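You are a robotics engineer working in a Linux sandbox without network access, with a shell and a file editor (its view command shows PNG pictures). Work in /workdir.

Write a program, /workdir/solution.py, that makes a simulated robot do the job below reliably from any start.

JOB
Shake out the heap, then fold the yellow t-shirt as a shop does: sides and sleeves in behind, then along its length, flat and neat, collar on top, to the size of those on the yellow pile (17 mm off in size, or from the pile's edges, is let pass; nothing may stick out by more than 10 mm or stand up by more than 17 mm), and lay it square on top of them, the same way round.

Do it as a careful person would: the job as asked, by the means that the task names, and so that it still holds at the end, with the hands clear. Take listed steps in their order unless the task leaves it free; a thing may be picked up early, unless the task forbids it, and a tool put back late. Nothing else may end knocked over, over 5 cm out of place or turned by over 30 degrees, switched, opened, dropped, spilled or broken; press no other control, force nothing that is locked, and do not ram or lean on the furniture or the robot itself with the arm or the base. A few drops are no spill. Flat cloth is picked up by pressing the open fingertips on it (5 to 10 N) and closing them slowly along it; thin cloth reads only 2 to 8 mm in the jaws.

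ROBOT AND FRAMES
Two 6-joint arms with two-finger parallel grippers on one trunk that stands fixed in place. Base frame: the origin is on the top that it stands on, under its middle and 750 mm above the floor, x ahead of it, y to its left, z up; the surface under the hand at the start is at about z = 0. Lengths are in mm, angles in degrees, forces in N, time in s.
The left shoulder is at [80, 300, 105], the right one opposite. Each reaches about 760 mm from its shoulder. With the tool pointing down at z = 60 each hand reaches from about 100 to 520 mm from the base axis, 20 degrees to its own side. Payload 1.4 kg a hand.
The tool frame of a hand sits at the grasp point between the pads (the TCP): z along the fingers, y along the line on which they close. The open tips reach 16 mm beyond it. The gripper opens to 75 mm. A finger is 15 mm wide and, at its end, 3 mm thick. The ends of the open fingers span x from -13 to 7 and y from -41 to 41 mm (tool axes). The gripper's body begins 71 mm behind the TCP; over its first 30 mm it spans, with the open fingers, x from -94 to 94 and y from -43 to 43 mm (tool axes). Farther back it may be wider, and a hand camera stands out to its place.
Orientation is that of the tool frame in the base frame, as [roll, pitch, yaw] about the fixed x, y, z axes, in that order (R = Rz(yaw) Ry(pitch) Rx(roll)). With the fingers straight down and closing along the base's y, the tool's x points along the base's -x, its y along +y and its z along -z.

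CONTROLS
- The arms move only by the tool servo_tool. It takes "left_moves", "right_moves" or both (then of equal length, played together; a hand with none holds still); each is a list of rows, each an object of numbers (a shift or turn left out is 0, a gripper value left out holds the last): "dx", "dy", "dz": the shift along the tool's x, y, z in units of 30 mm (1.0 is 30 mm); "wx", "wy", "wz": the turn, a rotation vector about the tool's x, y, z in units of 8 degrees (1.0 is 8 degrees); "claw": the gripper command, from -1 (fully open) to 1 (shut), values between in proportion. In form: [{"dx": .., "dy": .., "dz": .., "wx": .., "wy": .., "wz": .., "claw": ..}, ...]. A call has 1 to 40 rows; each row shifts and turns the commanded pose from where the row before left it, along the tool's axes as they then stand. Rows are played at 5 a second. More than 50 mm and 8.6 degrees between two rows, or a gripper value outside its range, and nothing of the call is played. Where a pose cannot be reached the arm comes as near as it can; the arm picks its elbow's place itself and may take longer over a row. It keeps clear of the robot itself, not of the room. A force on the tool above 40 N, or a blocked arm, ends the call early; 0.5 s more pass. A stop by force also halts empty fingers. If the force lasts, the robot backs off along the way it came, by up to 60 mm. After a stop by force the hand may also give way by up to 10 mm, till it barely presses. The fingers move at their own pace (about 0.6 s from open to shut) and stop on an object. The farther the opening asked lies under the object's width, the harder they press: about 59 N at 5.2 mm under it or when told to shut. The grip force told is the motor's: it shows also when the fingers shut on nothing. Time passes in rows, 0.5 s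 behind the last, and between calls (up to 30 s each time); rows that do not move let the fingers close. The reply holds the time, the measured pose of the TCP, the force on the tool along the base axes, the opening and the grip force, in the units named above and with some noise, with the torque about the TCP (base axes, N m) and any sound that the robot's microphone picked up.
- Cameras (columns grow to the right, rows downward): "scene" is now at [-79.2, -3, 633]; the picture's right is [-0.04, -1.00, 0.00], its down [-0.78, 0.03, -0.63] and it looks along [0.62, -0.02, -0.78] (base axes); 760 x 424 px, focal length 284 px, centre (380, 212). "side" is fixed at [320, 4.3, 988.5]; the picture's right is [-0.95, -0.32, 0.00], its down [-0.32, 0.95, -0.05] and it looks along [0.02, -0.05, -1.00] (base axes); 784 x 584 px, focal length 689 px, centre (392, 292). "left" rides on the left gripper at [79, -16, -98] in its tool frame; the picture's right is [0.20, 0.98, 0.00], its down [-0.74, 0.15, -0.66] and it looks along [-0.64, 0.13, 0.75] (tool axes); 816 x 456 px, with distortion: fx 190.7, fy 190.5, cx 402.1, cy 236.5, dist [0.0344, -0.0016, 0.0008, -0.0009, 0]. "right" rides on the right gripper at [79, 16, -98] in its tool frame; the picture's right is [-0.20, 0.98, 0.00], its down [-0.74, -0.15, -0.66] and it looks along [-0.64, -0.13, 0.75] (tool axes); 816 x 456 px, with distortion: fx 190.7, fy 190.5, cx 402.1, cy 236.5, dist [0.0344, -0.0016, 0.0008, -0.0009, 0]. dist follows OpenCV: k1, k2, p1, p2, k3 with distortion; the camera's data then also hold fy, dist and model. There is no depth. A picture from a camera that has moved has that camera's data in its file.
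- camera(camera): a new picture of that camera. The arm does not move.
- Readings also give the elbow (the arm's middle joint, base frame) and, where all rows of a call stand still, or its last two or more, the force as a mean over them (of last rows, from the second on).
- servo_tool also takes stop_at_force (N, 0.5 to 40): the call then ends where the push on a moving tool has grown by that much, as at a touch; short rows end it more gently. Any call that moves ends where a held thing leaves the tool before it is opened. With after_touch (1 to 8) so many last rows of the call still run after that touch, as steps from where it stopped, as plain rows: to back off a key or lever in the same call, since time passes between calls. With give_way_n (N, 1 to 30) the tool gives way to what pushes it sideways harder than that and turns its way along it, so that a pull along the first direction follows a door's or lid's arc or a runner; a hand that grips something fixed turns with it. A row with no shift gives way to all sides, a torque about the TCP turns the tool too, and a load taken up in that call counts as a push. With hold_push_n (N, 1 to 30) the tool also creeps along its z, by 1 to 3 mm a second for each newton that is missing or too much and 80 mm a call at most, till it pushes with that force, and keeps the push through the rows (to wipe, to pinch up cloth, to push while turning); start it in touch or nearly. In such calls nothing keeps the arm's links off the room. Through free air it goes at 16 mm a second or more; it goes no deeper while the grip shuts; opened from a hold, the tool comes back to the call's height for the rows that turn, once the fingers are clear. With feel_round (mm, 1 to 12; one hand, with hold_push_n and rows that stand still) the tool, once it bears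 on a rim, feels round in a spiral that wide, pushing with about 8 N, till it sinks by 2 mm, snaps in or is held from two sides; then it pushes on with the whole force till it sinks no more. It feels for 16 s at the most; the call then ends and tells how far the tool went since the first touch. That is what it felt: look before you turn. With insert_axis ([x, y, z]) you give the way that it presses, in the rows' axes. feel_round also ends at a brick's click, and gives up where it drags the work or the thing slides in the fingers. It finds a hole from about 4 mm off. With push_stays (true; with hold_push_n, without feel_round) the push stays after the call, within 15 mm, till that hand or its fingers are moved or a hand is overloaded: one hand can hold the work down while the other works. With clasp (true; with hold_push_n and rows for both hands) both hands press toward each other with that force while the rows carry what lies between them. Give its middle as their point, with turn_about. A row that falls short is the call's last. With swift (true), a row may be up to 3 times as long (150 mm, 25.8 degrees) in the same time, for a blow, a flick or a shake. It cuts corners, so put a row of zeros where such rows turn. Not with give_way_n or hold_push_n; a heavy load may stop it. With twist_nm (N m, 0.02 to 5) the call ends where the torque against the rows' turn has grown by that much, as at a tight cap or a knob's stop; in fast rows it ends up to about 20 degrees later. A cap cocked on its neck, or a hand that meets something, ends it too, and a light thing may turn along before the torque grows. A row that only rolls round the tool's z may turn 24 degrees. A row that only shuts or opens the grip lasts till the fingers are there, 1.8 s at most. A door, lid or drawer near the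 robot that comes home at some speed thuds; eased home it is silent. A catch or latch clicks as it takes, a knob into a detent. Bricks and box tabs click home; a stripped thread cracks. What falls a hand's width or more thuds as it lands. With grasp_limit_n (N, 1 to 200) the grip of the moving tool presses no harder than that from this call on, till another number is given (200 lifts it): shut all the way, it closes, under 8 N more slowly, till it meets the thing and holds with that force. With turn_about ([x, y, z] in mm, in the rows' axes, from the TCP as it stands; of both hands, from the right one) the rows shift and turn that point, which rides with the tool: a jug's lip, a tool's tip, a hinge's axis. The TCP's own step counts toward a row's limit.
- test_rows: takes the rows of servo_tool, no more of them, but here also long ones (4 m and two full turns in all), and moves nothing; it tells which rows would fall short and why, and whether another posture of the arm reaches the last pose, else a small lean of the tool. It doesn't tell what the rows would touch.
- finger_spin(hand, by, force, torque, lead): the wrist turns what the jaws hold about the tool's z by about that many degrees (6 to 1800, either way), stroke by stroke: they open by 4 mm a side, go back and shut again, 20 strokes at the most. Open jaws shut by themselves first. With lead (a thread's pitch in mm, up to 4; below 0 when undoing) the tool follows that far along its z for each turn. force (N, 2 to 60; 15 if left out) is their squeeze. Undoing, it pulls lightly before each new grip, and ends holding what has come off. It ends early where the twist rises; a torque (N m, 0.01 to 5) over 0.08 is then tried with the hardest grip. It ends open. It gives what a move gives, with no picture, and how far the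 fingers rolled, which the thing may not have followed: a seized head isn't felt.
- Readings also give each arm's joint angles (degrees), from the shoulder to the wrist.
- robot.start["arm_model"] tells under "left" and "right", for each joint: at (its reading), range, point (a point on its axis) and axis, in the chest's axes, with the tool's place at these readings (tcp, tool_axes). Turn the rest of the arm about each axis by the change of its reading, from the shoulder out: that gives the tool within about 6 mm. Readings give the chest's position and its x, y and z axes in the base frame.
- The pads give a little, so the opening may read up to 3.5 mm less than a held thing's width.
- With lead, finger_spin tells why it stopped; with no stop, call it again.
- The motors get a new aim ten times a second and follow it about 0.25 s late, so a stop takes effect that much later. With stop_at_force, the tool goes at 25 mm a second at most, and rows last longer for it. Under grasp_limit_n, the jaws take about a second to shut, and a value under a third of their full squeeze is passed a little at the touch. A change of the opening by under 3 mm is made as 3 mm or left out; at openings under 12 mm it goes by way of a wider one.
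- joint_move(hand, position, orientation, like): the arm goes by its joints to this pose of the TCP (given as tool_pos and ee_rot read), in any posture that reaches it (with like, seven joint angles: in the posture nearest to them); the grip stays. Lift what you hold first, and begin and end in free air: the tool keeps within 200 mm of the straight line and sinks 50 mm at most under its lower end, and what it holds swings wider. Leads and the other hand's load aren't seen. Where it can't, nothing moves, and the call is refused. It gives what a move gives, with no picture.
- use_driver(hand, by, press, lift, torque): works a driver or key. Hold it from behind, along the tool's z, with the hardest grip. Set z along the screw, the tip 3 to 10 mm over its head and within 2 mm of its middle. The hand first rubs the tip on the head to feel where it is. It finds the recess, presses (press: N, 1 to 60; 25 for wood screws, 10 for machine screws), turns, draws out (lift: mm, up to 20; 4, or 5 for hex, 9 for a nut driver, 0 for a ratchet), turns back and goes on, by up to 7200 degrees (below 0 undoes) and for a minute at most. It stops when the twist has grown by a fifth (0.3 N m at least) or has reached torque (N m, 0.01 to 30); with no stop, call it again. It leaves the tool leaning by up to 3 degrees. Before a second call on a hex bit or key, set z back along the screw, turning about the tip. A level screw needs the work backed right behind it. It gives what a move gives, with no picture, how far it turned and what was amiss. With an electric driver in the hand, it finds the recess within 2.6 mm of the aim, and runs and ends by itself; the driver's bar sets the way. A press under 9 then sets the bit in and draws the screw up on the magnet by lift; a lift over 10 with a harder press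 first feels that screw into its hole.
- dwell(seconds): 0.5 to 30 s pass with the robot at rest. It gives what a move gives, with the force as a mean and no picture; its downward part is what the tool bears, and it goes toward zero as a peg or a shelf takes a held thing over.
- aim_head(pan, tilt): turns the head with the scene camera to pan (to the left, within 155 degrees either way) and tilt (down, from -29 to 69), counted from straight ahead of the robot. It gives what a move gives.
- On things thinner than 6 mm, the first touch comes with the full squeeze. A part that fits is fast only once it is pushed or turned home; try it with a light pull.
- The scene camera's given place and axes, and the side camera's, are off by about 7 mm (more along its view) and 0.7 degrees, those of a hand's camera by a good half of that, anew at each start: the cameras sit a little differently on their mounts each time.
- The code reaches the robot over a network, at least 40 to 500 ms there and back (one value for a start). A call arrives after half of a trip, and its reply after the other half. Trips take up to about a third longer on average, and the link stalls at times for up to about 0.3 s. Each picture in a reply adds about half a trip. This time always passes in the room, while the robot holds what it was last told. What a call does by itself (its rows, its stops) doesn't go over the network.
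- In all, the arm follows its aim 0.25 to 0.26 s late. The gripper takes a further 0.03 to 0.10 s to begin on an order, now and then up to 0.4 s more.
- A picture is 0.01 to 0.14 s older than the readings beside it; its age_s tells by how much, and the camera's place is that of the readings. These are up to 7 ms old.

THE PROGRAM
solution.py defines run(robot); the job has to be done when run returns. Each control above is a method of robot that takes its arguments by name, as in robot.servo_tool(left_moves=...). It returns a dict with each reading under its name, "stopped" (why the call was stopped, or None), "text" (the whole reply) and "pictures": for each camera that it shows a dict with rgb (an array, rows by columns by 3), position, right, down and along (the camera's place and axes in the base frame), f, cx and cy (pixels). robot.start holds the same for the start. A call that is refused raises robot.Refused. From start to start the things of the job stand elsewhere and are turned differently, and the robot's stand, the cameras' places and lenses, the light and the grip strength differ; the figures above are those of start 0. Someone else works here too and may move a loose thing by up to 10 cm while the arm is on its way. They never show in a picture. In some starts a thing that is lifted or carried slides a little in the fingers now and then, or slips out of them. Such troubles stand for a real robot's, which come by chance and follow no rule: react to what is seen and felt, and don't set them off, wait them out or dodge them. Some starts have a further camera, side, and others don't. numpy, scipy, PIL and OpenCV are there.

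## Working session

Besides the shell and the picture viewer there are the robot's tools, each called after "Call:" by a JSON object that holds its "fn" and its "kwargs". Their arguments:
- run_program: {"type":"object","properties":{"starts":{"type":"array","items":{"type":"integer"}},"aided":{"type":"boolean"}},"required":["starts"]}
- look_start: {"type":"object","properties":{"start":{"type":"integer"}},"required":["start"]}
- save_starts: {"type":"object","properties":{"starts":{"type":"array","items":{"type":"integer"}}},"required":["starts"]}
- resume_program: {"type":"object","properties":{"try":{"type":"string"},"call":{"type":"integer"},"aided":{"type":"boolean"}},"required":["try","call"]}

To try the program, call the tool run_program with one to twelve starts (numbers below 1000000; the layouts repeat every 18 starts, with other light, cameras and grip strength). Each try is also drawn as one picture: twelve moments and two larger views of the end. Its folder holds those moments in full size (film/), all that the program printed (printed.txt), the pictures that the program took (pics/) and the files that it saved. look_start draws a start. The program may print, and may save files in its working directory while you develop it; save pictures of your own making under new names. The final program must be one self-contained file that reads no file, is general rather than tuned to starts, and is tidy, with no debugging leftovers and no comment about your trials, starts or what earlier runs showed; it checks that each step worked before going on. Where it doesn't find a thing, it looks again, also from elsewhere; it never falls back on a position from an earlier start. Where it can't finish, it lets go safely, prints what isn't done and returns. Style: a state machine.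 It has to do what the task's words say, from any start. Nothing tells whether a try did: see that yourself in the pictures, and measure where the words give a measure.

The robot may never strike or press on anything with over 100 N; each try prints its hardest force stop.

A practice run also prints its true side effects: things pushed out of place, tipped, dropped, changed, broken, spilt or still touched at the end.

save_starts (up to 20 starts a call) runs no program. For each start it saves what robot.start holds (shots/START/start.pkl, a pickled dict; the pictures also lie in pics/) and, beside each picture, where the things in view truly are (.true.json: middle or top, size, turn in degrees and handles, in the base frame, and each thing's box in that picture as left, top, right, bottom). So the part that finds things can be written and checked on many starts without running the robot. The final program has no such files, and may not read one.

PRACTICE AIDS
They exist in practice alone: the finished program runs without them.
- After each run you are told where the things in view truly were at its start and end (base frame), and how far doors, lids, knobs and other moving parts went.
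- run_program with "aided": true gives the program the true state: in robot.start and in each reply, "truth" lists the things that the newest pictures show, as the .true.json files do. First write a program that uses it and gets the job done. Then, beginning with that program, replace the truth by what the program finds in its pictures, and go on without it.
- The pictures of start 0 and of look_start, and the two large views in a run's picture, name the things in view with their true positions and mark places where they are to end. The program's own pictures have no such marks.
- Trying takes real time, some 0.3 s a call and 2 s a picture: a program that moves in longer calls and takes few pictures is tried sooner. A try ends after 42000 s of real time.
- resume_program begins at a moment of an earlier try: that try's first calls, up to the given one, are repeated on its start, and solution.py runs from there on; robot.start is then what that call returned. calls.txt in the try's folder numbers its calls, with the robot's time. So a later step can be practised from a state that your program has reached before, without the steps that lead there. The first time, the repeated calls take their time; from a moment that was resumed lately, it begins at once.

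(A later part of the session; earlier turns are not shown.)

```bash
cd /workdir && cat src/c_vision.py
```

```text
# ------------------------------------------------------------------ seeing

PILE_TOP, RIM_TOP, TRAY_MARGIN = 46.0, 22.0, 25.0


class Frame:
    """A place on the table with a heading: u runs along the heading, v to its left."""

    def __init__(self, origin, heading=0.0):
        self.origin, self.heading = np.array(origin[:2], float), float(heading)

    def place(self, uv):
        return self.origin + np.asarray(uv, float) @ turn2(self.heading).T

    def local(self, xy):
        return (np.asarray(xy, float)[..., :2] - self.origin) @ turn2(self.heading)

    def point(self, u, v, z):
        return at(self.place([u, v]), z)

    def moved(self, u, v, turn=0.0):
        return Frame(self.place([u, v]), self.heading + turn)

    def box(self, half_length, half_width):
        return self.place(np.array([[1, 1], [1, -1], [-1, -1], [-1, 1]]) * [half_length, half_width])


def raster(first, second, step):
    return np.stack(np.meshgrid(np.arange(*first, step), np.arange(*second, step), indexing="ij"), -1)


def raised(xy, z):
    return np.concatenate([xy, np.broadcast_to(z, xy.shape[:-1])[..., None]], -1)


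def pieces(mask, least=1):
    """The connected pieces of a mask, the largest first."""
    labels, _ = ndimage.label(mask)
    sizes = np.bincount(labels.ravel())[1:]
    return [labels == k + 1 for k in np.argsort(-sizes)[:8] if sizes[k] >= least]


class View:
    """A picture, sorted by colour into yellow cloth (with its print), wood and dark things."""

    def __init__(self, picture):
        self.picture = picture
        self.position = np.array(picture["position"], float)
        self.axes = np.array([picture["right"], picture["down"], picture["along"]], float)
        rgb = cv2.GaussianBlur(picture["rgb"][..., :3].astype(np.float32), (0, 0), 0.7) + 6
        warmth, redness = np.log(rgb[..., 0] / rgb[..., 2]), np.log(rgb[..., 0] / rgb[..., 1])
        self.light = rgb.mean(-1)
        vivid = warmth[warmth > 0.85]
        level = np.clip(np.median(vivid) - 0.33, 0.6, 0.9) if vivid.size > 300 else 0.72
        yellow = ndimage.binary_opening((warmth > level) & (redness < 0.6 * warmth), np.ones((2, 2)))
        self.wood = (warmth > level - 0.55) & (warmth < level - 0.1) & (redness < 0.3 * warmth + 0.04)
        if yellow.any():
            sheen = (warmth > level - 0.24) & (redness > np.median(redness[yellow]) - 0.09) & (redness < 0.6 * warmth)
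            yellow = ndimage.binary_dilation(yellow, iterations=4, mask=sheen)
        self.dark = (warmth < level - 0.45) & (self.light < 0.8 * np.median(self.light[self.wood | yellow]))
        self.ink = ((warmth < level - 1.15) | (redness > np.maximum(0.6, 0.75 * warmth))) & (self.light > 20)
        holes, _ = ndimage.label(ndimage.binary_fill_holes(yellow) & ~yellow)
        self.print = np.isin(holes, np.setdiff1d(holes[self.ink], 0))
        self.cloth = yellow | self.print

    def pixels(self, points):
        p = self.picture
        x, y, z = np.moveaxis((points - self.position) @ self.axes.T, -1, 0)
        x, y = x / np.maximum(z, 1e-3), y / np.maximum(z, 1e-3)
        k1, k2, p1, p2, k3 = p["dist"] if p.get("dist") is not None else np.zeros(5)
        r2 = np.minimum(x * x + y * y, 9.0)
        scale = 1 + r2 * (k1 + r2 * (k2 + r2 * k3))
        u = p["cx"] + p["f"] * (x * scale + 2 * p1 * x * y + p2 * (r2 + 2 * x * x))
        v = p["cy"] + (p.get("fy") or p["f"]) * (y * scale + p1 * (r2 + 2 * y * y) + 2 * p2 * x * y)
        return np.where((z > 1)[..., None], np.clip(np.stack([u, v], -1) - 0.5, -9e3, 9e3), -9e3).astype(np.float32)

    def sample(self, image, points):
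        pixels = self.pixels(points).reshape(len(points), -1, 2)
        return cv2.remap(image.astype(np.float32), pixels, None, cv2.INTER_LINEAR).reshape(points.shape[:-1])

    def shows(self, mask, points):
        return self.sample(mask, points) > 0.5

    def covers(self, points):
        return self.shows(np.ones_like(self.light), points)

    def ignore(self, points):
        """Takes no cloth from the part of the picture that these points span."""
        if ((points - self.position) @ self.axes[2]).min() > 20:
            spanned = np.zeros(self.light.shape, np.uint8)
            cv2.fillConvexPoly(spanned, cv2.convexHull(np.round(self.pixels(points)).astype(np.int32)), 1)
            self.cloth, self.print = self.cloth & (spanned == 0), self.print & (spanned == 0)


class HandView(View):
    """A picture of a hand's camera, with the place of that hand's fingers."""

    def __init__(self, picture, tcp, frame, opening):
        super().__init__(picture)
        self.eye, self.frame, self.opening = (self.position - tcp) @ frame, frame, opening

    def covers(self, points):
        rays = (points - self.position) @ self.frame
        crossing = self.eye + rays * ((7.0 - self.eye[0]) / np.minimum(rays[..., 0], -1e-3))[..., None]
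        out, back = abs(crossing[..., 1]) - self.opening / 2, TIP - crossing[..., 2]
        hidden = (back > -7) & (out < 9 + 0.8 * back) & ((out > -7 - 0.1 * back) | (back > 50))
        return super().covers(points) & ~hidden


class Shape:
    """A silhouette as a mask on a raster, with ways to measure its outline."""

    def __init__(self, mask, grid, marked=None):
        self.mask, self.grid = mask, grid
        self.step = grid[1, 0, 0] - grid[0, 0, 0]
        self.points = grid[mask]
        self.area = len(self.points) * self.step ** 2
        self.marks = grid[mask & marked] if marked is not None else grid[:0, 0]
        self.print_area = len(self.marks) * self.step ** 2

    def extent(self, axis):
        return self.points[:, axis].min(), self.points[:, axis].max()

    def tip(self, way, depth=4.0):
        """The point that lies farthest in a direction."""
        along = self.points @ unit(way)
        outer = self.points[along > along.max() - depth]
        middle = outer[np.argmin(np.linalg.norm(outer - np.median(outer, 0), axis=1))]
        return middle + (along.max() - middle @ unit(way)) * unit(way)

    def core(self):
        """The middle of the part that lies deepest inside."""
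        depth = ndimage.distance_transform_edt(np.pad(self.mask, 1))[1:-1, 1:-1]
        return self.grid[pieces(depth > 0.6 * depth.max())[0]].mean(0)

    def inward(self, point, reach=45.0):
        """The direction from a point of the outline into the cloth near it."""
        return unit(self.points[np.linalg.norm(self.points - point, axis=1) < reach].mean(0) - point)

    def border(self, axis, sign, low, high):
        """The outermost points along an axis, for the stretch of the other axis from low to high."""
        mask, grid = (self.mask, self.grid) if axis == 1 else (self.mask.T, self.grid.swapaxes(0, 1))
        mask, grid = (mask[:, ::-1], grid[:, ::-1]) if sign > 0 else (mask, grid)
        lines = np.flatnonzero(mask.any(1) & (grid[:, 0, 1 - axis] >= low) & (grid[:, 0, 1 - axis] <= high))
        if len(lines) < 3:
            raise Trouble("an edge is not where it was expected")
        return grid[lines, mask[lines].argmax(1)] + sign * self.step / 2 * np.eye(2)[axis]

    def edge(self, axis, sign, low, high):
        """A straight edge: its place at the middle of the stretch, and its slope."""
        points = self.border(axis, sign, low, high)
        along, across = points[:, 1 - axis] - (low + high) / 2, points[:, axis]
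        half = len(points) // 2
        slope = np.median((across[-half:] - across[:half]) / (along[-half:] - along[:half]))
        return float(np.median(across - slope * along)), float(slope)


class Drape(Shape):
    """The silhouette of cloth that hangs from a height, as v and z, and the straight line that its lower edge follows."""

    def __init__(self, mask, grid, marked, top):
        super().__init__(mask, grid, marked)
        self.top = top

        def band(tilt, low, high):
            v, z = ((self.points - [0, top]) @ turn2(tilt)).T
            bottom = np.percentile(z, 0.3)
            return v[(z >= bottom + low) & (z < bottom + high)], -bottom

        self.tilt = max(np.arange(-40.0, 41.0, 2.0), key=lambda tilt: len(band(tilt, 0, 32)[0]))
        edge, self.depth = band(self.tilt, 0, 32)
        self.breadth = 6.0 * len(np.unique(np.round(edge / 6)))
        self.middle = (edge.min() + edge.max()) / 2
        self.overhang = np.ptp(band(self.tilt, 0, 110)[0]) - self.breadth

    def depths(self):
        """How far down the cloth reaches, at some places near its middle."""
        return np.array([self.top - self.points[abs(self.points[:, 0] - v) < 8, 1].min(initial=self.top)
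                         for v in np.arange(-100, 101, 40)])

    def print_depth(self):
        """How far down the print hangs, or None where it does not show."""
        return self.top - self.marks[:, 1].mean() if self.print_area > 2000 else None


def lying(view, frame, u_range, v_range, heights=(4.0,), step=2.0):
    """The largest piece of cloth in a part of a frame; of a thick thing, what shows at all the heights."""
    grid = raster(u_range, v_range, step)
    mask = np.all([view.shows(view.cloth, raised(frame.place(grid), z)) for z in heights], 0)
    found = pieces(mask, 3000 / step ** 2)
    if not found:
        raise Trouble("no cloth is seen on the table")
    return Shape(found[0], grid, view.shows(view.print, raised(frame.place(grid), max(heights))))


def hanging(view, frame, v_range, top):
    """The cloth that hangs in the upright plane u = 0 of a frame, as v and height."""
    grid = raster(v_range, (-40.0, top), 3.0)
    points = raised(frame.place(grid[..., :1] * [0, 1]), grid[..., 1])
    found = [piece for piece in pieces(view.shows(view.cloth, points), 400) if grid[piece][:, 1].max() > top - 90]
    if not found:
        raise Trouble("no cloth hangs from the hand")
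    return Drape(found[0], grid, view.shows(view.print, points), top)


def table_edges(views):
    """The four edges of the table top, each as its outward normal and its distance from the origin."""
    grid = raster((-900.0, 900.0), (-900.0, 900.0), 6.0)
    radius, floor = np.linalg.norm(grid, axis=-1), raised(grid, 0.0)
    seen = np.any([view.covers(floor) for view in views], 0) & (radius < 900)
    wood = ndimage.binary_opening(np.any([view.shows(view.wood, floor) for view in views], 0) & seen, np.ones((5, 5)))
    top = np.any([piece & (radius[piece].min() < 480) for piece in pieces(wood, 300)] + [radius < 20], 0)
    rim = top & ~ndimage.binary_erosion(top) & ndimage.binary_erosion(seen, iterations=3)
    if rim.sum() < 100:
        raise Trouble("the table top is not seen")

    def edge_along(heading):
        inner, outer = np.percentile(grid[top][::5] @ direction(heading), [93, 100])
        counts, bins = np.histogram(grid[rim] @ direction(heading), np.arange(inner, outer + 16, 4))
        counts = np.convolve(counts, [1, 1, 1], "same")
        return counts.max(), bins[counts.argmax()] + 5 if counts.max() > 25 else outer

    heading = max(np.arange(-60.0, 30.0), key=lambda angle: sum(edge_along(angle + 90 * k)[0] ** 2 for k in range(4)))
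    return [(direction(heading + 90 * k), float(edge_along(heading + 90 * k)[1])) for k in range(4)]


class Folded:
    """A folded shirt: its frame (at its middle, heading from the collar to the fold), length and width."""

    def __init__(self, view, frame, heights):
        for _ in range(3):
            shape = lying(view, frame, (-170, 170), (-150, 150), heights, 1.5)
            (near, far), (right, left) = shape.extent(0), shape.extent(1)
            middle = (left + right) / 2
            sides = [shape.edge(1, sign, 0.7 * near + 0.3 * far, 0.1 * near + 0.9 * far) for sign in (1, -1)]
            fold = shape.edge(0, 1, middle - 0.33 * (left - right), middle + 0.33 * (left - right))
            self.length, self.width = fold[0] - near, sides[0][0] - sides[1][0]
            turn = np.degrees(np.arctan((sides[0][1] + sides[1][1]) / 2))
            frame = frame.moved((fold[0] + near) / 2, (sides[0][0] + sides[1][0]) / 2, turn)
        self.frame, self.shape = frame, shape


class Spread:
    """A shirt that lies with its hem toward the robot: its frame (at the hem's middle), length and half width."""

    def __init__(self, view, frame, height=4.0):
        for _ in range(3):
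            shape = lying(view, frame, (-70, 520), (-290, 290), (height,))
            hem = shape.edge(0, -1, -55, 55)[0]
            (left, left_slope), (right, right_slope) = (shape.edge(1, sign, hem + 40, hem + 220) for sign in (1, -1))
            self.length, self.half = shape.extent(0)[1] - hem, (left - right) / 2
            turn = np.degrees(np.arctan((left_slope + right_slope) / 2))
            frame = frame.moved(hem + 130, (left + right) / 2, turn).moved(-130, 0)
        self.frame, self.shape = frame, lying(view, frame, (-70, 520), (-290, 290), (height,))


def pile_guess(view):
    """The rough frame of the yellow pile: the piece of cloth with a print on it and a dark tray round it."""
    grid = raster((0.0, 760.0), (-760.0, 760.0), 4.0)
    cloth = view.shows(view.cloth, raised(grid, PILE_TOP - 4)) & view.shows(view.cloth, raised(grid, RIM_TOP))
    dark, marked = view.shows(view.dark, raised(grid, RIM_TOP)), view.shows(view.print, raised(grid, PILE_TOP))
    for piece in pieces(cloth, 25000 / 16):
        away = ndimage.distance_transform_edt(~piece) * 4
        if dark[(away > 6) & (away < 18)].mean() > 0.3 and (piece & marked).sum() > 80:
            middle, _, angle = cv2.minAreaRect(grid[piece].astype(np.float32))
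            fold_way = bearing(grid[piece & marked].mean(0) - middle)
            return Frame(middle, fold_way + wrap(4 * (angle - fold_way)) / 4)
    return None
```

```bash
cd /workdir && cat src/d_skills.py && cat devx.py
```

```text
# ------------------------------------------------------------------ skills

HOVER, RIM_LEAN = 30.0, 16.0
CAMERA = np.array([79.0, -16.0, -98.0])


class Spot:
    """A place to pinch, as the head's camera sees it, with the hand's attitude and opening.

    The outline round the focus, which lies between the heights, guides the hand; it moves by the scoop as it shuts."""

    def __init__(self, xy, att, gap, heights=(4.0,), floor=2.0, focus=None, scoop=(0.0, 0.0, 0.0)):
        self.xy, self.att, self.gap, self.heights, self.scoop = xy, att, gap, heights, scoop
        self.focus = xy if focus is None else focus
        x, y, z = tool_frame(att[:2], att[2])[2]
        self.touch = floor + 7 * abs(x) + (gap / 2 + 3) * abs(y) - TIP * z


def facing(frame, hand, twist, forward, inward=0.0):
    """A hand's attitude in a frame: turned toward the other hand, its fingertips swung forward and inward."""
    return np.append(turn2(frame.heading) @ [forward, -SIDE[hand] * inward], frame.heading - SIDE[hand] * twist)


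def pitched(frame, hand, inward, pitch):
    """The attitude of a hand that holds an edge which runs across a frame: leaned inward, then pitched about that edge."""
    att = facing(frame, hand, 90, 0, inward)
    return attitude_of(rotation(-pitch * at(direction(frame.heading + 90), 0.0)) @ tool_frame(att[:2], att[2]))


class Skills:
    """Looking, pinching, shaking, laying down and sliding the tray."""

    def __init__(self, robot):
        self.robot, self.arms = robot, Arms(robot)
        self.head = None
        self.work = Frame((0, 0))
        self.edges = []
        self.pile = self.pile_size = self.home = None
        # What a hand's readings have to be more than the true place, sideways and upward.
        self.offset, self.level = {hand: np.zeros(2) for hand in HANDS}, {hand: 0.0 for hand in HANDS}

    # Looking

    def picture(self, camera):
        picture, arms = self.robot.camera(camera=camera)["pictures"][camera], self.arms
        return HandView(picture, arms.tcp(camera), arms.frame(camera), arms.opening(camera)) if camera in HANDS else View(picture)

    def look(self, pan, tilt):
        if self.head != (round(pan), tilt):
            self.head = (round(pan), tilt)
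            self.arms.reading = self.robot.aim_head(pan=self.head[0], tilt=tilt)
        return self.picture("scene")

    def look_at_shirt(self, tilt=57, aside=0):
        view = self.look(bearing(self.work.place([400, 0])) + aside, tilt)
        corners = self.pile.box(*self.pile_size / 2 + 12)
        view.ignore(np.concatenate([raised(corners, 0.0), raised(corners, PILE_TOP)]))
        return view

    def look_at_hanging(self, hands):
        middle = np.mean([self.arms.tcp(hand) for hand in hands], 0)
        return hanging(self.look_at_shirt(45), Frame(middle, self.work.heading), (-240.0, 240.0), middle[2])

    def match(self, hand, view, scene, spot):
        """Matches the cloth round a spot in the hand's picture to the head's, and keeps the offset between them."""
        step, reach = 1.5, 24
        wide = raster(*[(-(40 + reach) * step, (40.5 + reach) * step)] * 2, step)
        near, shifts = wide[reach:-reach, reach:-reach], wide[40:-40, 40:-40]
        weight, seen, expected = np.exp(-(near ** 2).sum(-1) / (2 * 33.0 ** 2)), 1.0, 1.0
        for z in spot.heights:
            points = raised(spot.focus + self.offset[hand] + near, z + self.level[hand])
            weight *= view.covers(points)
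            seen = np.minimum(seen, 2 * view.sample(view.cloth & ~view.print, points) - 1)
            expected = np.minimum(expected, 2 * scene.sample(scene.cloth & ~scene.print, raised(spot.focus + wide, z)) - 1)
        seen = seen * weight / max(weight.sum(), 1.0)
        score = cv2.matchTemplate(expected.astype(np.float32), seen.astype(np.float32), cv2.TM_CCORR)
        best = np.unravel_index(np.argmax(score - 0.05 * (shifts ** 2).sum(-1) / 20.0 ** 2), score.shape)
        if score[best] < 0.6 or abs(shifts[best]).max() > (reach - 1) * step:
            raise Trouble("the cloth is no longer where it was seen")
        self.offset[hand] = self.offset[hand] - shifts[best]
        return np.linalg.norm(shifts[best])

    # Handling cloth

    def rest(self, hands=HANDS, high=False):
        x, z = (270.0, 400.0) if high else (330.0, 230.0)
        return Leg({hand: self.arms.goal(hand, np.array([x, SIDE[hand] * 320, z])) for hand in hands}, free=True)

    def shifted(self, hands, by, gap=None):
        return {hand: Goal(by=by, gap=gap) for hand in hands}

    def abreast(self, u, half, z, v=0.0, turn=0.0, rise=0.0):
        """A leg for both hands to the two sides of a place, turned about it or with the left one raised."""
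        frame = self.work.moved(u, v, turn)
        return Leg({hand: self.arms.goal(hand, frame.point(0, SIDE[hand] * half, z + SIDE[hand] * rise)) for hand in HANDS})

    def along_hem(self, u, half, z, lean, twist=90.0, **pace):
        """A leg for hands that hold the hem flat between their pads."""
        return Leg({hand: Goal(self.work.point(u, SIDE[hand] * half, z), facing(self.work, hand, twist, lean))
                    for hand in HANDS}, **pace)

    def over(self, spots, height, firm=True, **pace):
        return Leg({hand: Goal(at(spot.xy + self.offset[hand], spot.touch + self.level[hand] + height), spot.att, spot.gap, firm)
                    for hand, spot in spots.items()}, **pace)

    def press(self, spots):
        """Presses the open fingertips down till they bear, and keeps the level at which they do."""
        arms = self.arms
        give = {hand: np.linalg.norm(spot.xy - shoulder(hand)[:2]) / 22 - 2 for hand, spot in spots.items()}
        legs = [self.over(spots, 15.0, pace=22)]
        for _ in range(4):
            arms.move(legs + [Leg({hand: Goal(at(spot.xy + self.offset[hand], spot.touch + self.level[hand] - give[hand]), firm=True)
                                   for hand, spot in spots.items()}, pace=8)])
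            self.level.update({hand: arms.tcp(hand)[2] - spot.touch for hand, spot in spots.items()})
            if all(arms.tcp(hand)[2] - arms.pos[hand][2] > 2 + 0.4 * give[hand] for hand in spots):
                return give
            legs = []
        raise Trouble("the fingertips do not meet the table")

    def sight(self, spots, scene):
        """Has the hands' cameras check their spots, from above and again once the fingertips have felt the level."""
        self.arms.move([self.over(spots, HOVER + 45, False, free=True), self.over(spots, HOVER)])
        views = {hand: self.picture(hand) for hand in spots}
        for hand, spot in spots.items():
            self.match(hand, views[hand], scene, spot)
        give = self.press(spots)
        return give, max([self.match(hand, views[hand], scene, spot) for hand, spot in spots.items()])

    def pinch(self, spots, scene):
        """Sets the open fingertips on their spots, undoes the slide that the soft arm makes in pressing, and shuts them."""
        arms = self.arms
        give, astray = self.sight(spots, scene)
        if astray > 4.6:
            arms.move([Leg({hand: Goal(at(arms.pos[hand], arms.tcp(hand)[2] + 12), firm=True) for hand in spots})])
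            give = self.press(spots)
        arms.move([Leg({hand: Goal(by=(arms.pos[hand] - arms.tcp(hand)) * [1, 1, -1] - give[hand] * UP, firm=True)
                        for hand in spots}, pace=8),
                   Leg({hand: Goal(by=spot.scoop, gap=15.0, firm=True) for hand, spot in spots.items()}, pace=6),
                   Leg({hand: Goal(gap=0.0, firm=True) for hand in spots})])

    def take(self, find_spots, least=0.7):
        """Looks, pinches the spots that find_spots gives for the picture, and tries anew if the fingers hold too little."""
        self.offset = {hand: np.clip(offset, -18, 18) for hand, offset in self.offset.items()}
        self.level = {hand: np.clip(level, -10, 10) for hand, level in self.level.items()}
        for tries_left in (2, 1, 0):
            scene = self.look_at_shirt()
            spots = find_spots(scene)
            try:
                self.pinch(spots, scene)
                self.check_grip(spots, least if tries_left else 0.7)
                return spots
            except Trouble as trouble:
                log('=   retry', trouble)
                self.offset.update({hand: np.zeros(2) for hand in spots})
                self.arms.move(self.release(spots) + [self.rest(spots)])
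                if not tries_left or isinstance(trouble, Blocked):
                    raise

    def spots(self, frame, wishes, gap, play=45.0):
        """The spots for hands that are to pinch at (u, v, heading) of a frame."""
        places = {hand: frame.place(wish[:2]) for hand, wish in wishes.items()}
        atts = self.arms.stance({hand: (places[hand] + self.offset[hand], frame.heading + wish[2])
                                 for hand, wish in wishes.items()}, play)
        return {hand: Spot(places[hand], atts[hand], gap) for hand in wishes}

    def tip_spot(self, hand, shape, way):
        """The spot at which the fingers straddle the tip of the cloth that points farthest in a direction."""
        tip = shape.tip(way)
        inward = shape.inward(tip)
        straight = bearing(radial(hand, self.work.place(tip))) - self.work.heading
        heading = straight + np.clip(wrap(2 * (bearing(inward) - straight)) / 2, -45, 45)
        return self.spots(self.work, {hand: (*(tip + 18 * inward), heading)}, 42.0)

    def arcs(self, ends, bow):
        """The legs that turn pinched edges over, each on a bow from where it lies to its end, a place and attitude."""
        def on_bow(hand, angle):
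            start, (end, att), share = at(self.arms.pos[hand], TIP), ends[hand], (1 - np.cos(angle)) / 2
            height = bow * np.linalg.norm(end[:2] - start[:2]) / 2
            return Goal(start + (end - start) * share + height * np.sin(angle) * UP,
                        self.arms.att[hand] + (att - self.arms.att[hand]) * share)

        return [Leg({hand: on_bow(hand, angle) for hand in ends}, pace=34) for angle in np.radians([25, 55, 90, 125, 155, 180])]

    def check_grip(self, hands, least=0.7):
        if min(self.arms.opening(hand) for hand in hands) < least:
            raise Trouble("the fingers hold too little")

    def release(self, hands, gap=30.0, rise=65.0, away=(0.0, 0.0)):
        return [Leg({hand: Goal(gap=gap) for hand in hands}), Leg({hand: Goal(by=at(away, rise)) for hand in hands})]

    def smooth_off(self, heading):
        """The legs that let go of an edge which stands in the jaws, and stroke it over in a direction."""
        way = direction(heading)
        return [Leg(self.shifted(HANDS, at(9 * way, 0.0), 22.0), rows=2), Leg(self.shifted(HANDS, at(22 * way, 14.0)), pace=18),
                Leg(self.shifted(HANDS, 55 * UP))]

    def shake(self, hands, stroke=100.0, times=2):
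        arms = self.arms
        tops = {hand: arms.pos[hand].copy() for hand in hands}
        arms.play({hand: [arms.row_to(hand, tops[hand] - drop * UP, arms.att[hand], 0.0)
                          for drop in (stroke, 0.0) * times] for hand in hands}, swift=True)
        self.check_grip(hands)

    def tauten(self, limit, step=20.0):
        """Parts the hands till the cloth between them pulls; returns half of its span."""
        def half(place):
            return (self.work.local(place("left"))[1] - self.work.local(place("right"))[1]) / 2

        def part(by):
            way = at(direction(self.work.heading + 90), 0.0)
            self.arms.move([Leg({hand: Goal(self.arms.pos[hand] + SIDE[hand] * by * way) for hand in HANDS})])

        while half(self.arms.pos.get) - half(self.arms.tcp) < 7 and half(self.arms.pos.get) < limit:
            part(step)
        strain = half(self.arms.pos.get) - half(self.arms.tcp)
        if strain > 13:
            part(7 - strain)
        self.check_grip(HANDS)
        return half(self.arms.tcp)

    def holding_hands(self):
        return [hand for hand in HANDS if self.arms.gap[hand] == 0 and self.arms.opening(hand) > 0.7]

    def let_go(self):
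        """Lowers what is held to the middle of the table, opens the hands and withdraws them."""
        arms = self.arms
        aloft = [hand for hand in self.holding_hands() if arms.pos[hand][2] > 110]
        idle = [hand for hand in HANDS if hand not in aloft]

        def lowered():
            shift = self.work.place([340, 0]) - np.mean([arms.pos[hand][:2] for hand in aloft], 0)
            return [Leg({hand: arms.goal(hand, at(arms.pos[hand][:2] + shift, 140)) for hand in aloft})]

        steps = [lambda: self.release(idle)] * bool(idle) + [lambda hand=hand: [self.rest([hand])] for hand in idle]
        steps += [lowered, lambda: self.release(aloft, 45)[:1], lambda: [self.rest(aloft)]] * bool(aloft)
        for legs in steps:
            try:
                arms.move(legs(), grasp_limit_n=200)
            except (Trouble, self.robot.Refused):
                continue

    # The tray

    def find_pile(self):
        """Finds the bare pile: where it was last, or else anywhere on the table."""
        self.arms.move([self.rest(high=True)])
        pans = [] if self.pile is None else [bearing(self.pile.origin + [80, 0])]
        for pan in pans + [-35, 0, 35, -70, 70]:
            view = self.look(pan, 54)
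            guess = pile_guess(view)
            if guess is not None and view.covers(raised(guess.box(150, 125), RIM_TOP)).all():
                found = Folded(view, guess, (PILE_TOP - 6, RIM_TOP))
                self.pile = found.frame
                return view, found
        raise Trouble("the yellow pile is not seen")

    def camera_goal(self, hand, eye, att):
        """The goal that puts a hand's camera at a place."""
        return Goal(eye - tool_frame(att[:2], att[2]) @ (CAMERA * [1, SIDE[hand], 1]), att, 20.0)

    def inspect(self):
        """Looks at the pile from straight above with the right hand, and along its top with the left."""
        above = self.camera_goal("right", at(self.pile.origin, 390), facing(self.pile, "right", -90, 30, 13))
        self.arms.move([Leg({"right": above})])
        from_above = self.picture("right")
        way = radial("left", self.pile.origin)
        level = self.camera_goal("left", at(self.pile.origin - 260 * way, 86), attitude(bearing(way), 70))
        self.arms.move([self.rest(["right"], high=True), Leg({"left": Goal(level.pos + 90 * UP, level.att, 20.0)}), Leg({"left": level})])
        from_level = self.picture("left")
        self.arms.move([Leg(self.shifted(["left"], 90 * UP)), self.rest(["left"], high=True)])
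        return from_above, from_level

    def rim_goal(self, pile, z, out=0.0, gap=None):
        place = pile.point(0, -self.pile_size[1] / 2 - TRAY_MARGIN - out, z)
        att = self.arms.leaned_clear("right", at(place, max(z, 70)), facing(pile, "right", 0, 0, RIM_LEAN), direction(pile.heading))
        return {"right": Goal(place, att, gap, z < 70)}

    def slide_tray(self, target):
        """Takes the tray by the middle of its right rim and slides it till the pile is at the target."""
        arms, pile = self.arms, Frame(self.pile.origin + self.offset["right"], self.pile.heading)
        arms.move([Leg(self.rim_goal(pile, 150, 10, 22.0)), Leg(self.rim_goal(pile, 66, 6))])
        view = self.picture("right")
        rim = pile.moved(0, -self.pile_size[1] / 2 - TRAY_MARGIN)
        grid = raster((-90.0, 0.0), (-45.0, 45.0), 1.0)
        tray = pieces(view.shows(view.dark, raised(rim.place(grid), RIM_TOP)), 300)
        across = np.percentile(Shape(tray[0], grid).border(1, -1, -90, 0)[:, 1], 70) if tray else -np.inf
        if across < -40:
            raise Trouble("the tray's rim is not where it was seen")
        pile = pile.moved(0, across + 2)
        target = Frame(target.origin + pile.origin - self.pile.origin, target.heading)
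        for aside in (0.0, -6.0, 6.0):
            arms.move([Leg(self.rim_goal(pile, 50, 6 + aside)), Leg(self.rim_goal(pile, 25, 6 + aside), pace=9)])
            if arms.tcp("right")[2] < 33:
                pile, target = pile.moved(0, -aside), target.moved(0, -aside)
                break
            arms.move([Leg(self.shifted(["right"], 28 * UP))])
        else:
            raise Trouble("the fingers do not get down round the tray's rim")
        arms.move([Leg(self.rim_goal(pile, 25, 0, 0.0), rows=2)], grasp_limit_n=25)
        self.check_grip(["right"])
        self.home = self.home or self.pile
        arms.move([Leg(self.rim_goal(target, 26), pace=18)])
        lag = (arms.pos["right"] - arms.tcp("right"))[:2]
        arms.move([Leg(self.rim_goal(Frame(target.origin + lag, target.heading), 26), pace=12)])
        arms.move([Leg(self.rim_goal(target, 26, 2, 16.0)), Leg(self.rim_goal(target, 60, 10), pace=20),
                   Leg(self.rim_goal(target, 150, 20))], grasp_limit_n=200)
        self.pile = Frame(target.origin - pile.origin + self.pile.origin, target.heading)
import time, os, builtins, glob, pickle, traceback
for _f in sorted(glob.glob('/workdir/src/[a-z]_*.py')): exec(compile(open(_f).read(),_f,'exec'))
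np.set_printoptions(precision=1, suppress=True, linewidth=200)
def log(*a):
    with open('log.txt','a') as f: builtins.print(*a,file=f)
def variant(): return int(os.getcwd().split('start')[-1].split('_')[0])
def I(v): return np.round(v).astype(int).tolist()
class Spy:
    """logs every call of the robot"""
    def __init__(s,robot): s._r=robot; s.start=robot.start; s.Refused=robot.Refused; s.t0=time.time(); s.truth=robot.start.get('truth'); s.tag=''; s.arms=None; s.n=0; s.cpu=0; s.t=0
    def thing(s,name):
        for t in s.truth or []:
            if t['name']==name: return t
    def shirt(s): return s.thing('yellow t-shirt')
    def __getattr__(s,name):
        f=getattr(s._r,name)
        def g(**k):
            cpu=time.process_time()-s.cpu; r=f(**k); s.n+=1; s.cpu=time.process_time(); s.t=r.get('t',s.t)
            if r.get('truth'): s.truth=r['truth']
            o=f" #{s.n} [{time.time()-s.t0:.0f}s t={r.get('t','')}] {'' if name=='servo_tool' else name} {k.get('camera','')}{s.tag} {r['stopped'] or ''}"; s.tag=''
            if name=='servo_tool':
                for h in HANDS:
                    if h+'_moves' in k:
                        p=np.array(r[h+'_tool_pos']); o+=f" | {h[0]}{len(k[h+'_moves'])} {I(p)}"+(f" e{I(p-s.arms.pos[h])} a{I(s.arms.att[h])}" if s.arms else '')+f" F{I(r[h+'_wrist_force'])} g{r[h+'_finger_gap']}/{r[h+'_grip_force']:.0f}"
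                ex=[l for l in r['text'].split('\n') if not l.startswith(('stops so far','t:','left_','right_','chest','head pan','left joints allow','right joints allow'))]
                if ex: o+="\n   >> "+" / ".join(ex)[:400]
            t=s.shirt()
            if t and name=='camera' and k['camera'] in ('scene','side'): o+=f" {I(t['own_corners'])} n{I(t['neck'])} open {t['lies_open']} top {t['top_z']}"
            log(o.replace(', ',',')); return r
        return g
def slot(n):
    """a distinct number for each of the runs started together"""
    for i in range(n):
        try:
            os.close(os.open(f'/workdir/slots/{i}',os.O_CREAT|os.O_EXCL)); return i
        except FileExistsError: pass
    return 0

class Stop(Exception): pass
SIDE_AFTER=('check_spread','fold_length','check_folded','check_stack')
class Dev(Job):
    """the job with logging; stops before a named state or after so many troubles"""
    stop_at=None; max_troubles=3; limit=330; unfold_limit=1e9
    def __init__(s,robot):
        r=Spy(robot); super().__init__(r); r.arms=s.arms; s.r=r; s.troubles=0
    def step(s,state):
        n=state.__name__; log(f'= {n} t={s.r.t} #{s.r.n}')
        if n in SIDE_AFTER: s.side()
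        if n==s.stop_at or s.r.t>s.limit or (s.r.t>s.unfold_limit and n in ('hang','trade','grab_heap')): raise Stop()
        return state()
    def side(s):
        try: s.r.camera(camera='side')
        except s.r.Refused: pass
    def peek(s,hands=False):
        s.side(); s.r.camera(camera='scene')
        if hands: s.r.camera(camera='left'); s.r.camera(camera='right')
    def recover(s,state,trouble,k):
        log('= TROUBLE',type(trouble).__name__,trouble,'| line',[f.name for f in traceback.extract_tb(trouble.__traceback__)][3:]); s.troubles+=1
        if s.troubles>=s.max_troubles: raise Stop()
        return super().recover(state,trouble,k)
    def look_at_hanging(s,hands):
        sh=super().look_at_hanging(hands); log(f'=   hang area {sh.area/1000:.0f}k print {sh.print_area:.0f} at {I(sh.marks.mean(0)) if len(sh.marks) else None} depths {I(sh.depths())} half {s.half_span:.0f} tilt/dep/w/over/mid {I([sh.tilt,sh.depth,sh.breadth,sh.overhang,sh.middle])}'); return sh
    def match(s,hand,view,scene,spot):
        d=super().match(hand,view,scene,spot); log(f'    match {hand} {I(spot.xy)} offset {I(s.offset[hand])} level {s.level[hand]:.0f} moved {d:.0f}'); return d
    def go(s,first=None):
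        if first: s.survey=getattr(s,first)
        try: s.run()
        except Stop: log('= STOP')
        except Exception: log('= CRASH',traceback.format_exc())
        log(f'= END t={s.r.t} real {time.time()-s.r.t0:.0f}')
def resumed(robot,pile=(337,-446,6)):
    j=Dev(robot); j.pile=Frame(pile[:2],pile[2]); j.pile_size=np.array([224,186.])
    j.edges=[(direction(a),o) for a,o in ((0,555),(90,425),(180,200),(-90,900))]; j.arms.walls=j.edges[1:3]
    return j
def guarded(f):
    def g(robot):
        try: f(robot)
        except Exception: log('= CRASH',traceback.format_exc())
    return g
def resumed_from(robot,run):
    """a Dev whose table edges and pile come from the pictures of an earlier run"""
    import sys; sys.path.insert(0,'/workdir')
    from vis import load
    j=Dev(robot); fs=sorted(glob.glob(f'/workdir/runs/{run}/pics/*_scene.png')); fs=[f for f in fs if '000_' not in f]
    j.edges=table_edges([View(load(f)) for f in fs[:3]]); j.arms.walls=[e for e in j.edges if abs(wrap(bearing(e[0])-150))<90]
    n=sum(l.startswith('= park_tray') for l in open(f'/workdir/runs/{run}/log.txt'))
    for k,f in enumerate(fs[3:3+min(n,2)]):
        v=View(load(f)); g=pile_guess(v); found=Folded(v,g,(PILE_TOP-6,RIM_TOP)); j.pile=found.frame; j.pile_size=np.array([found.length+4,found.width])
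        if k==0 and n>1: j.home=j.pile
    log('edges',[(round(bearing(e[0])),e[1]) for e in j.edges],'pile',I(j.pile.origin),round(j.pile.heading),j.pile_size)
    return j
```

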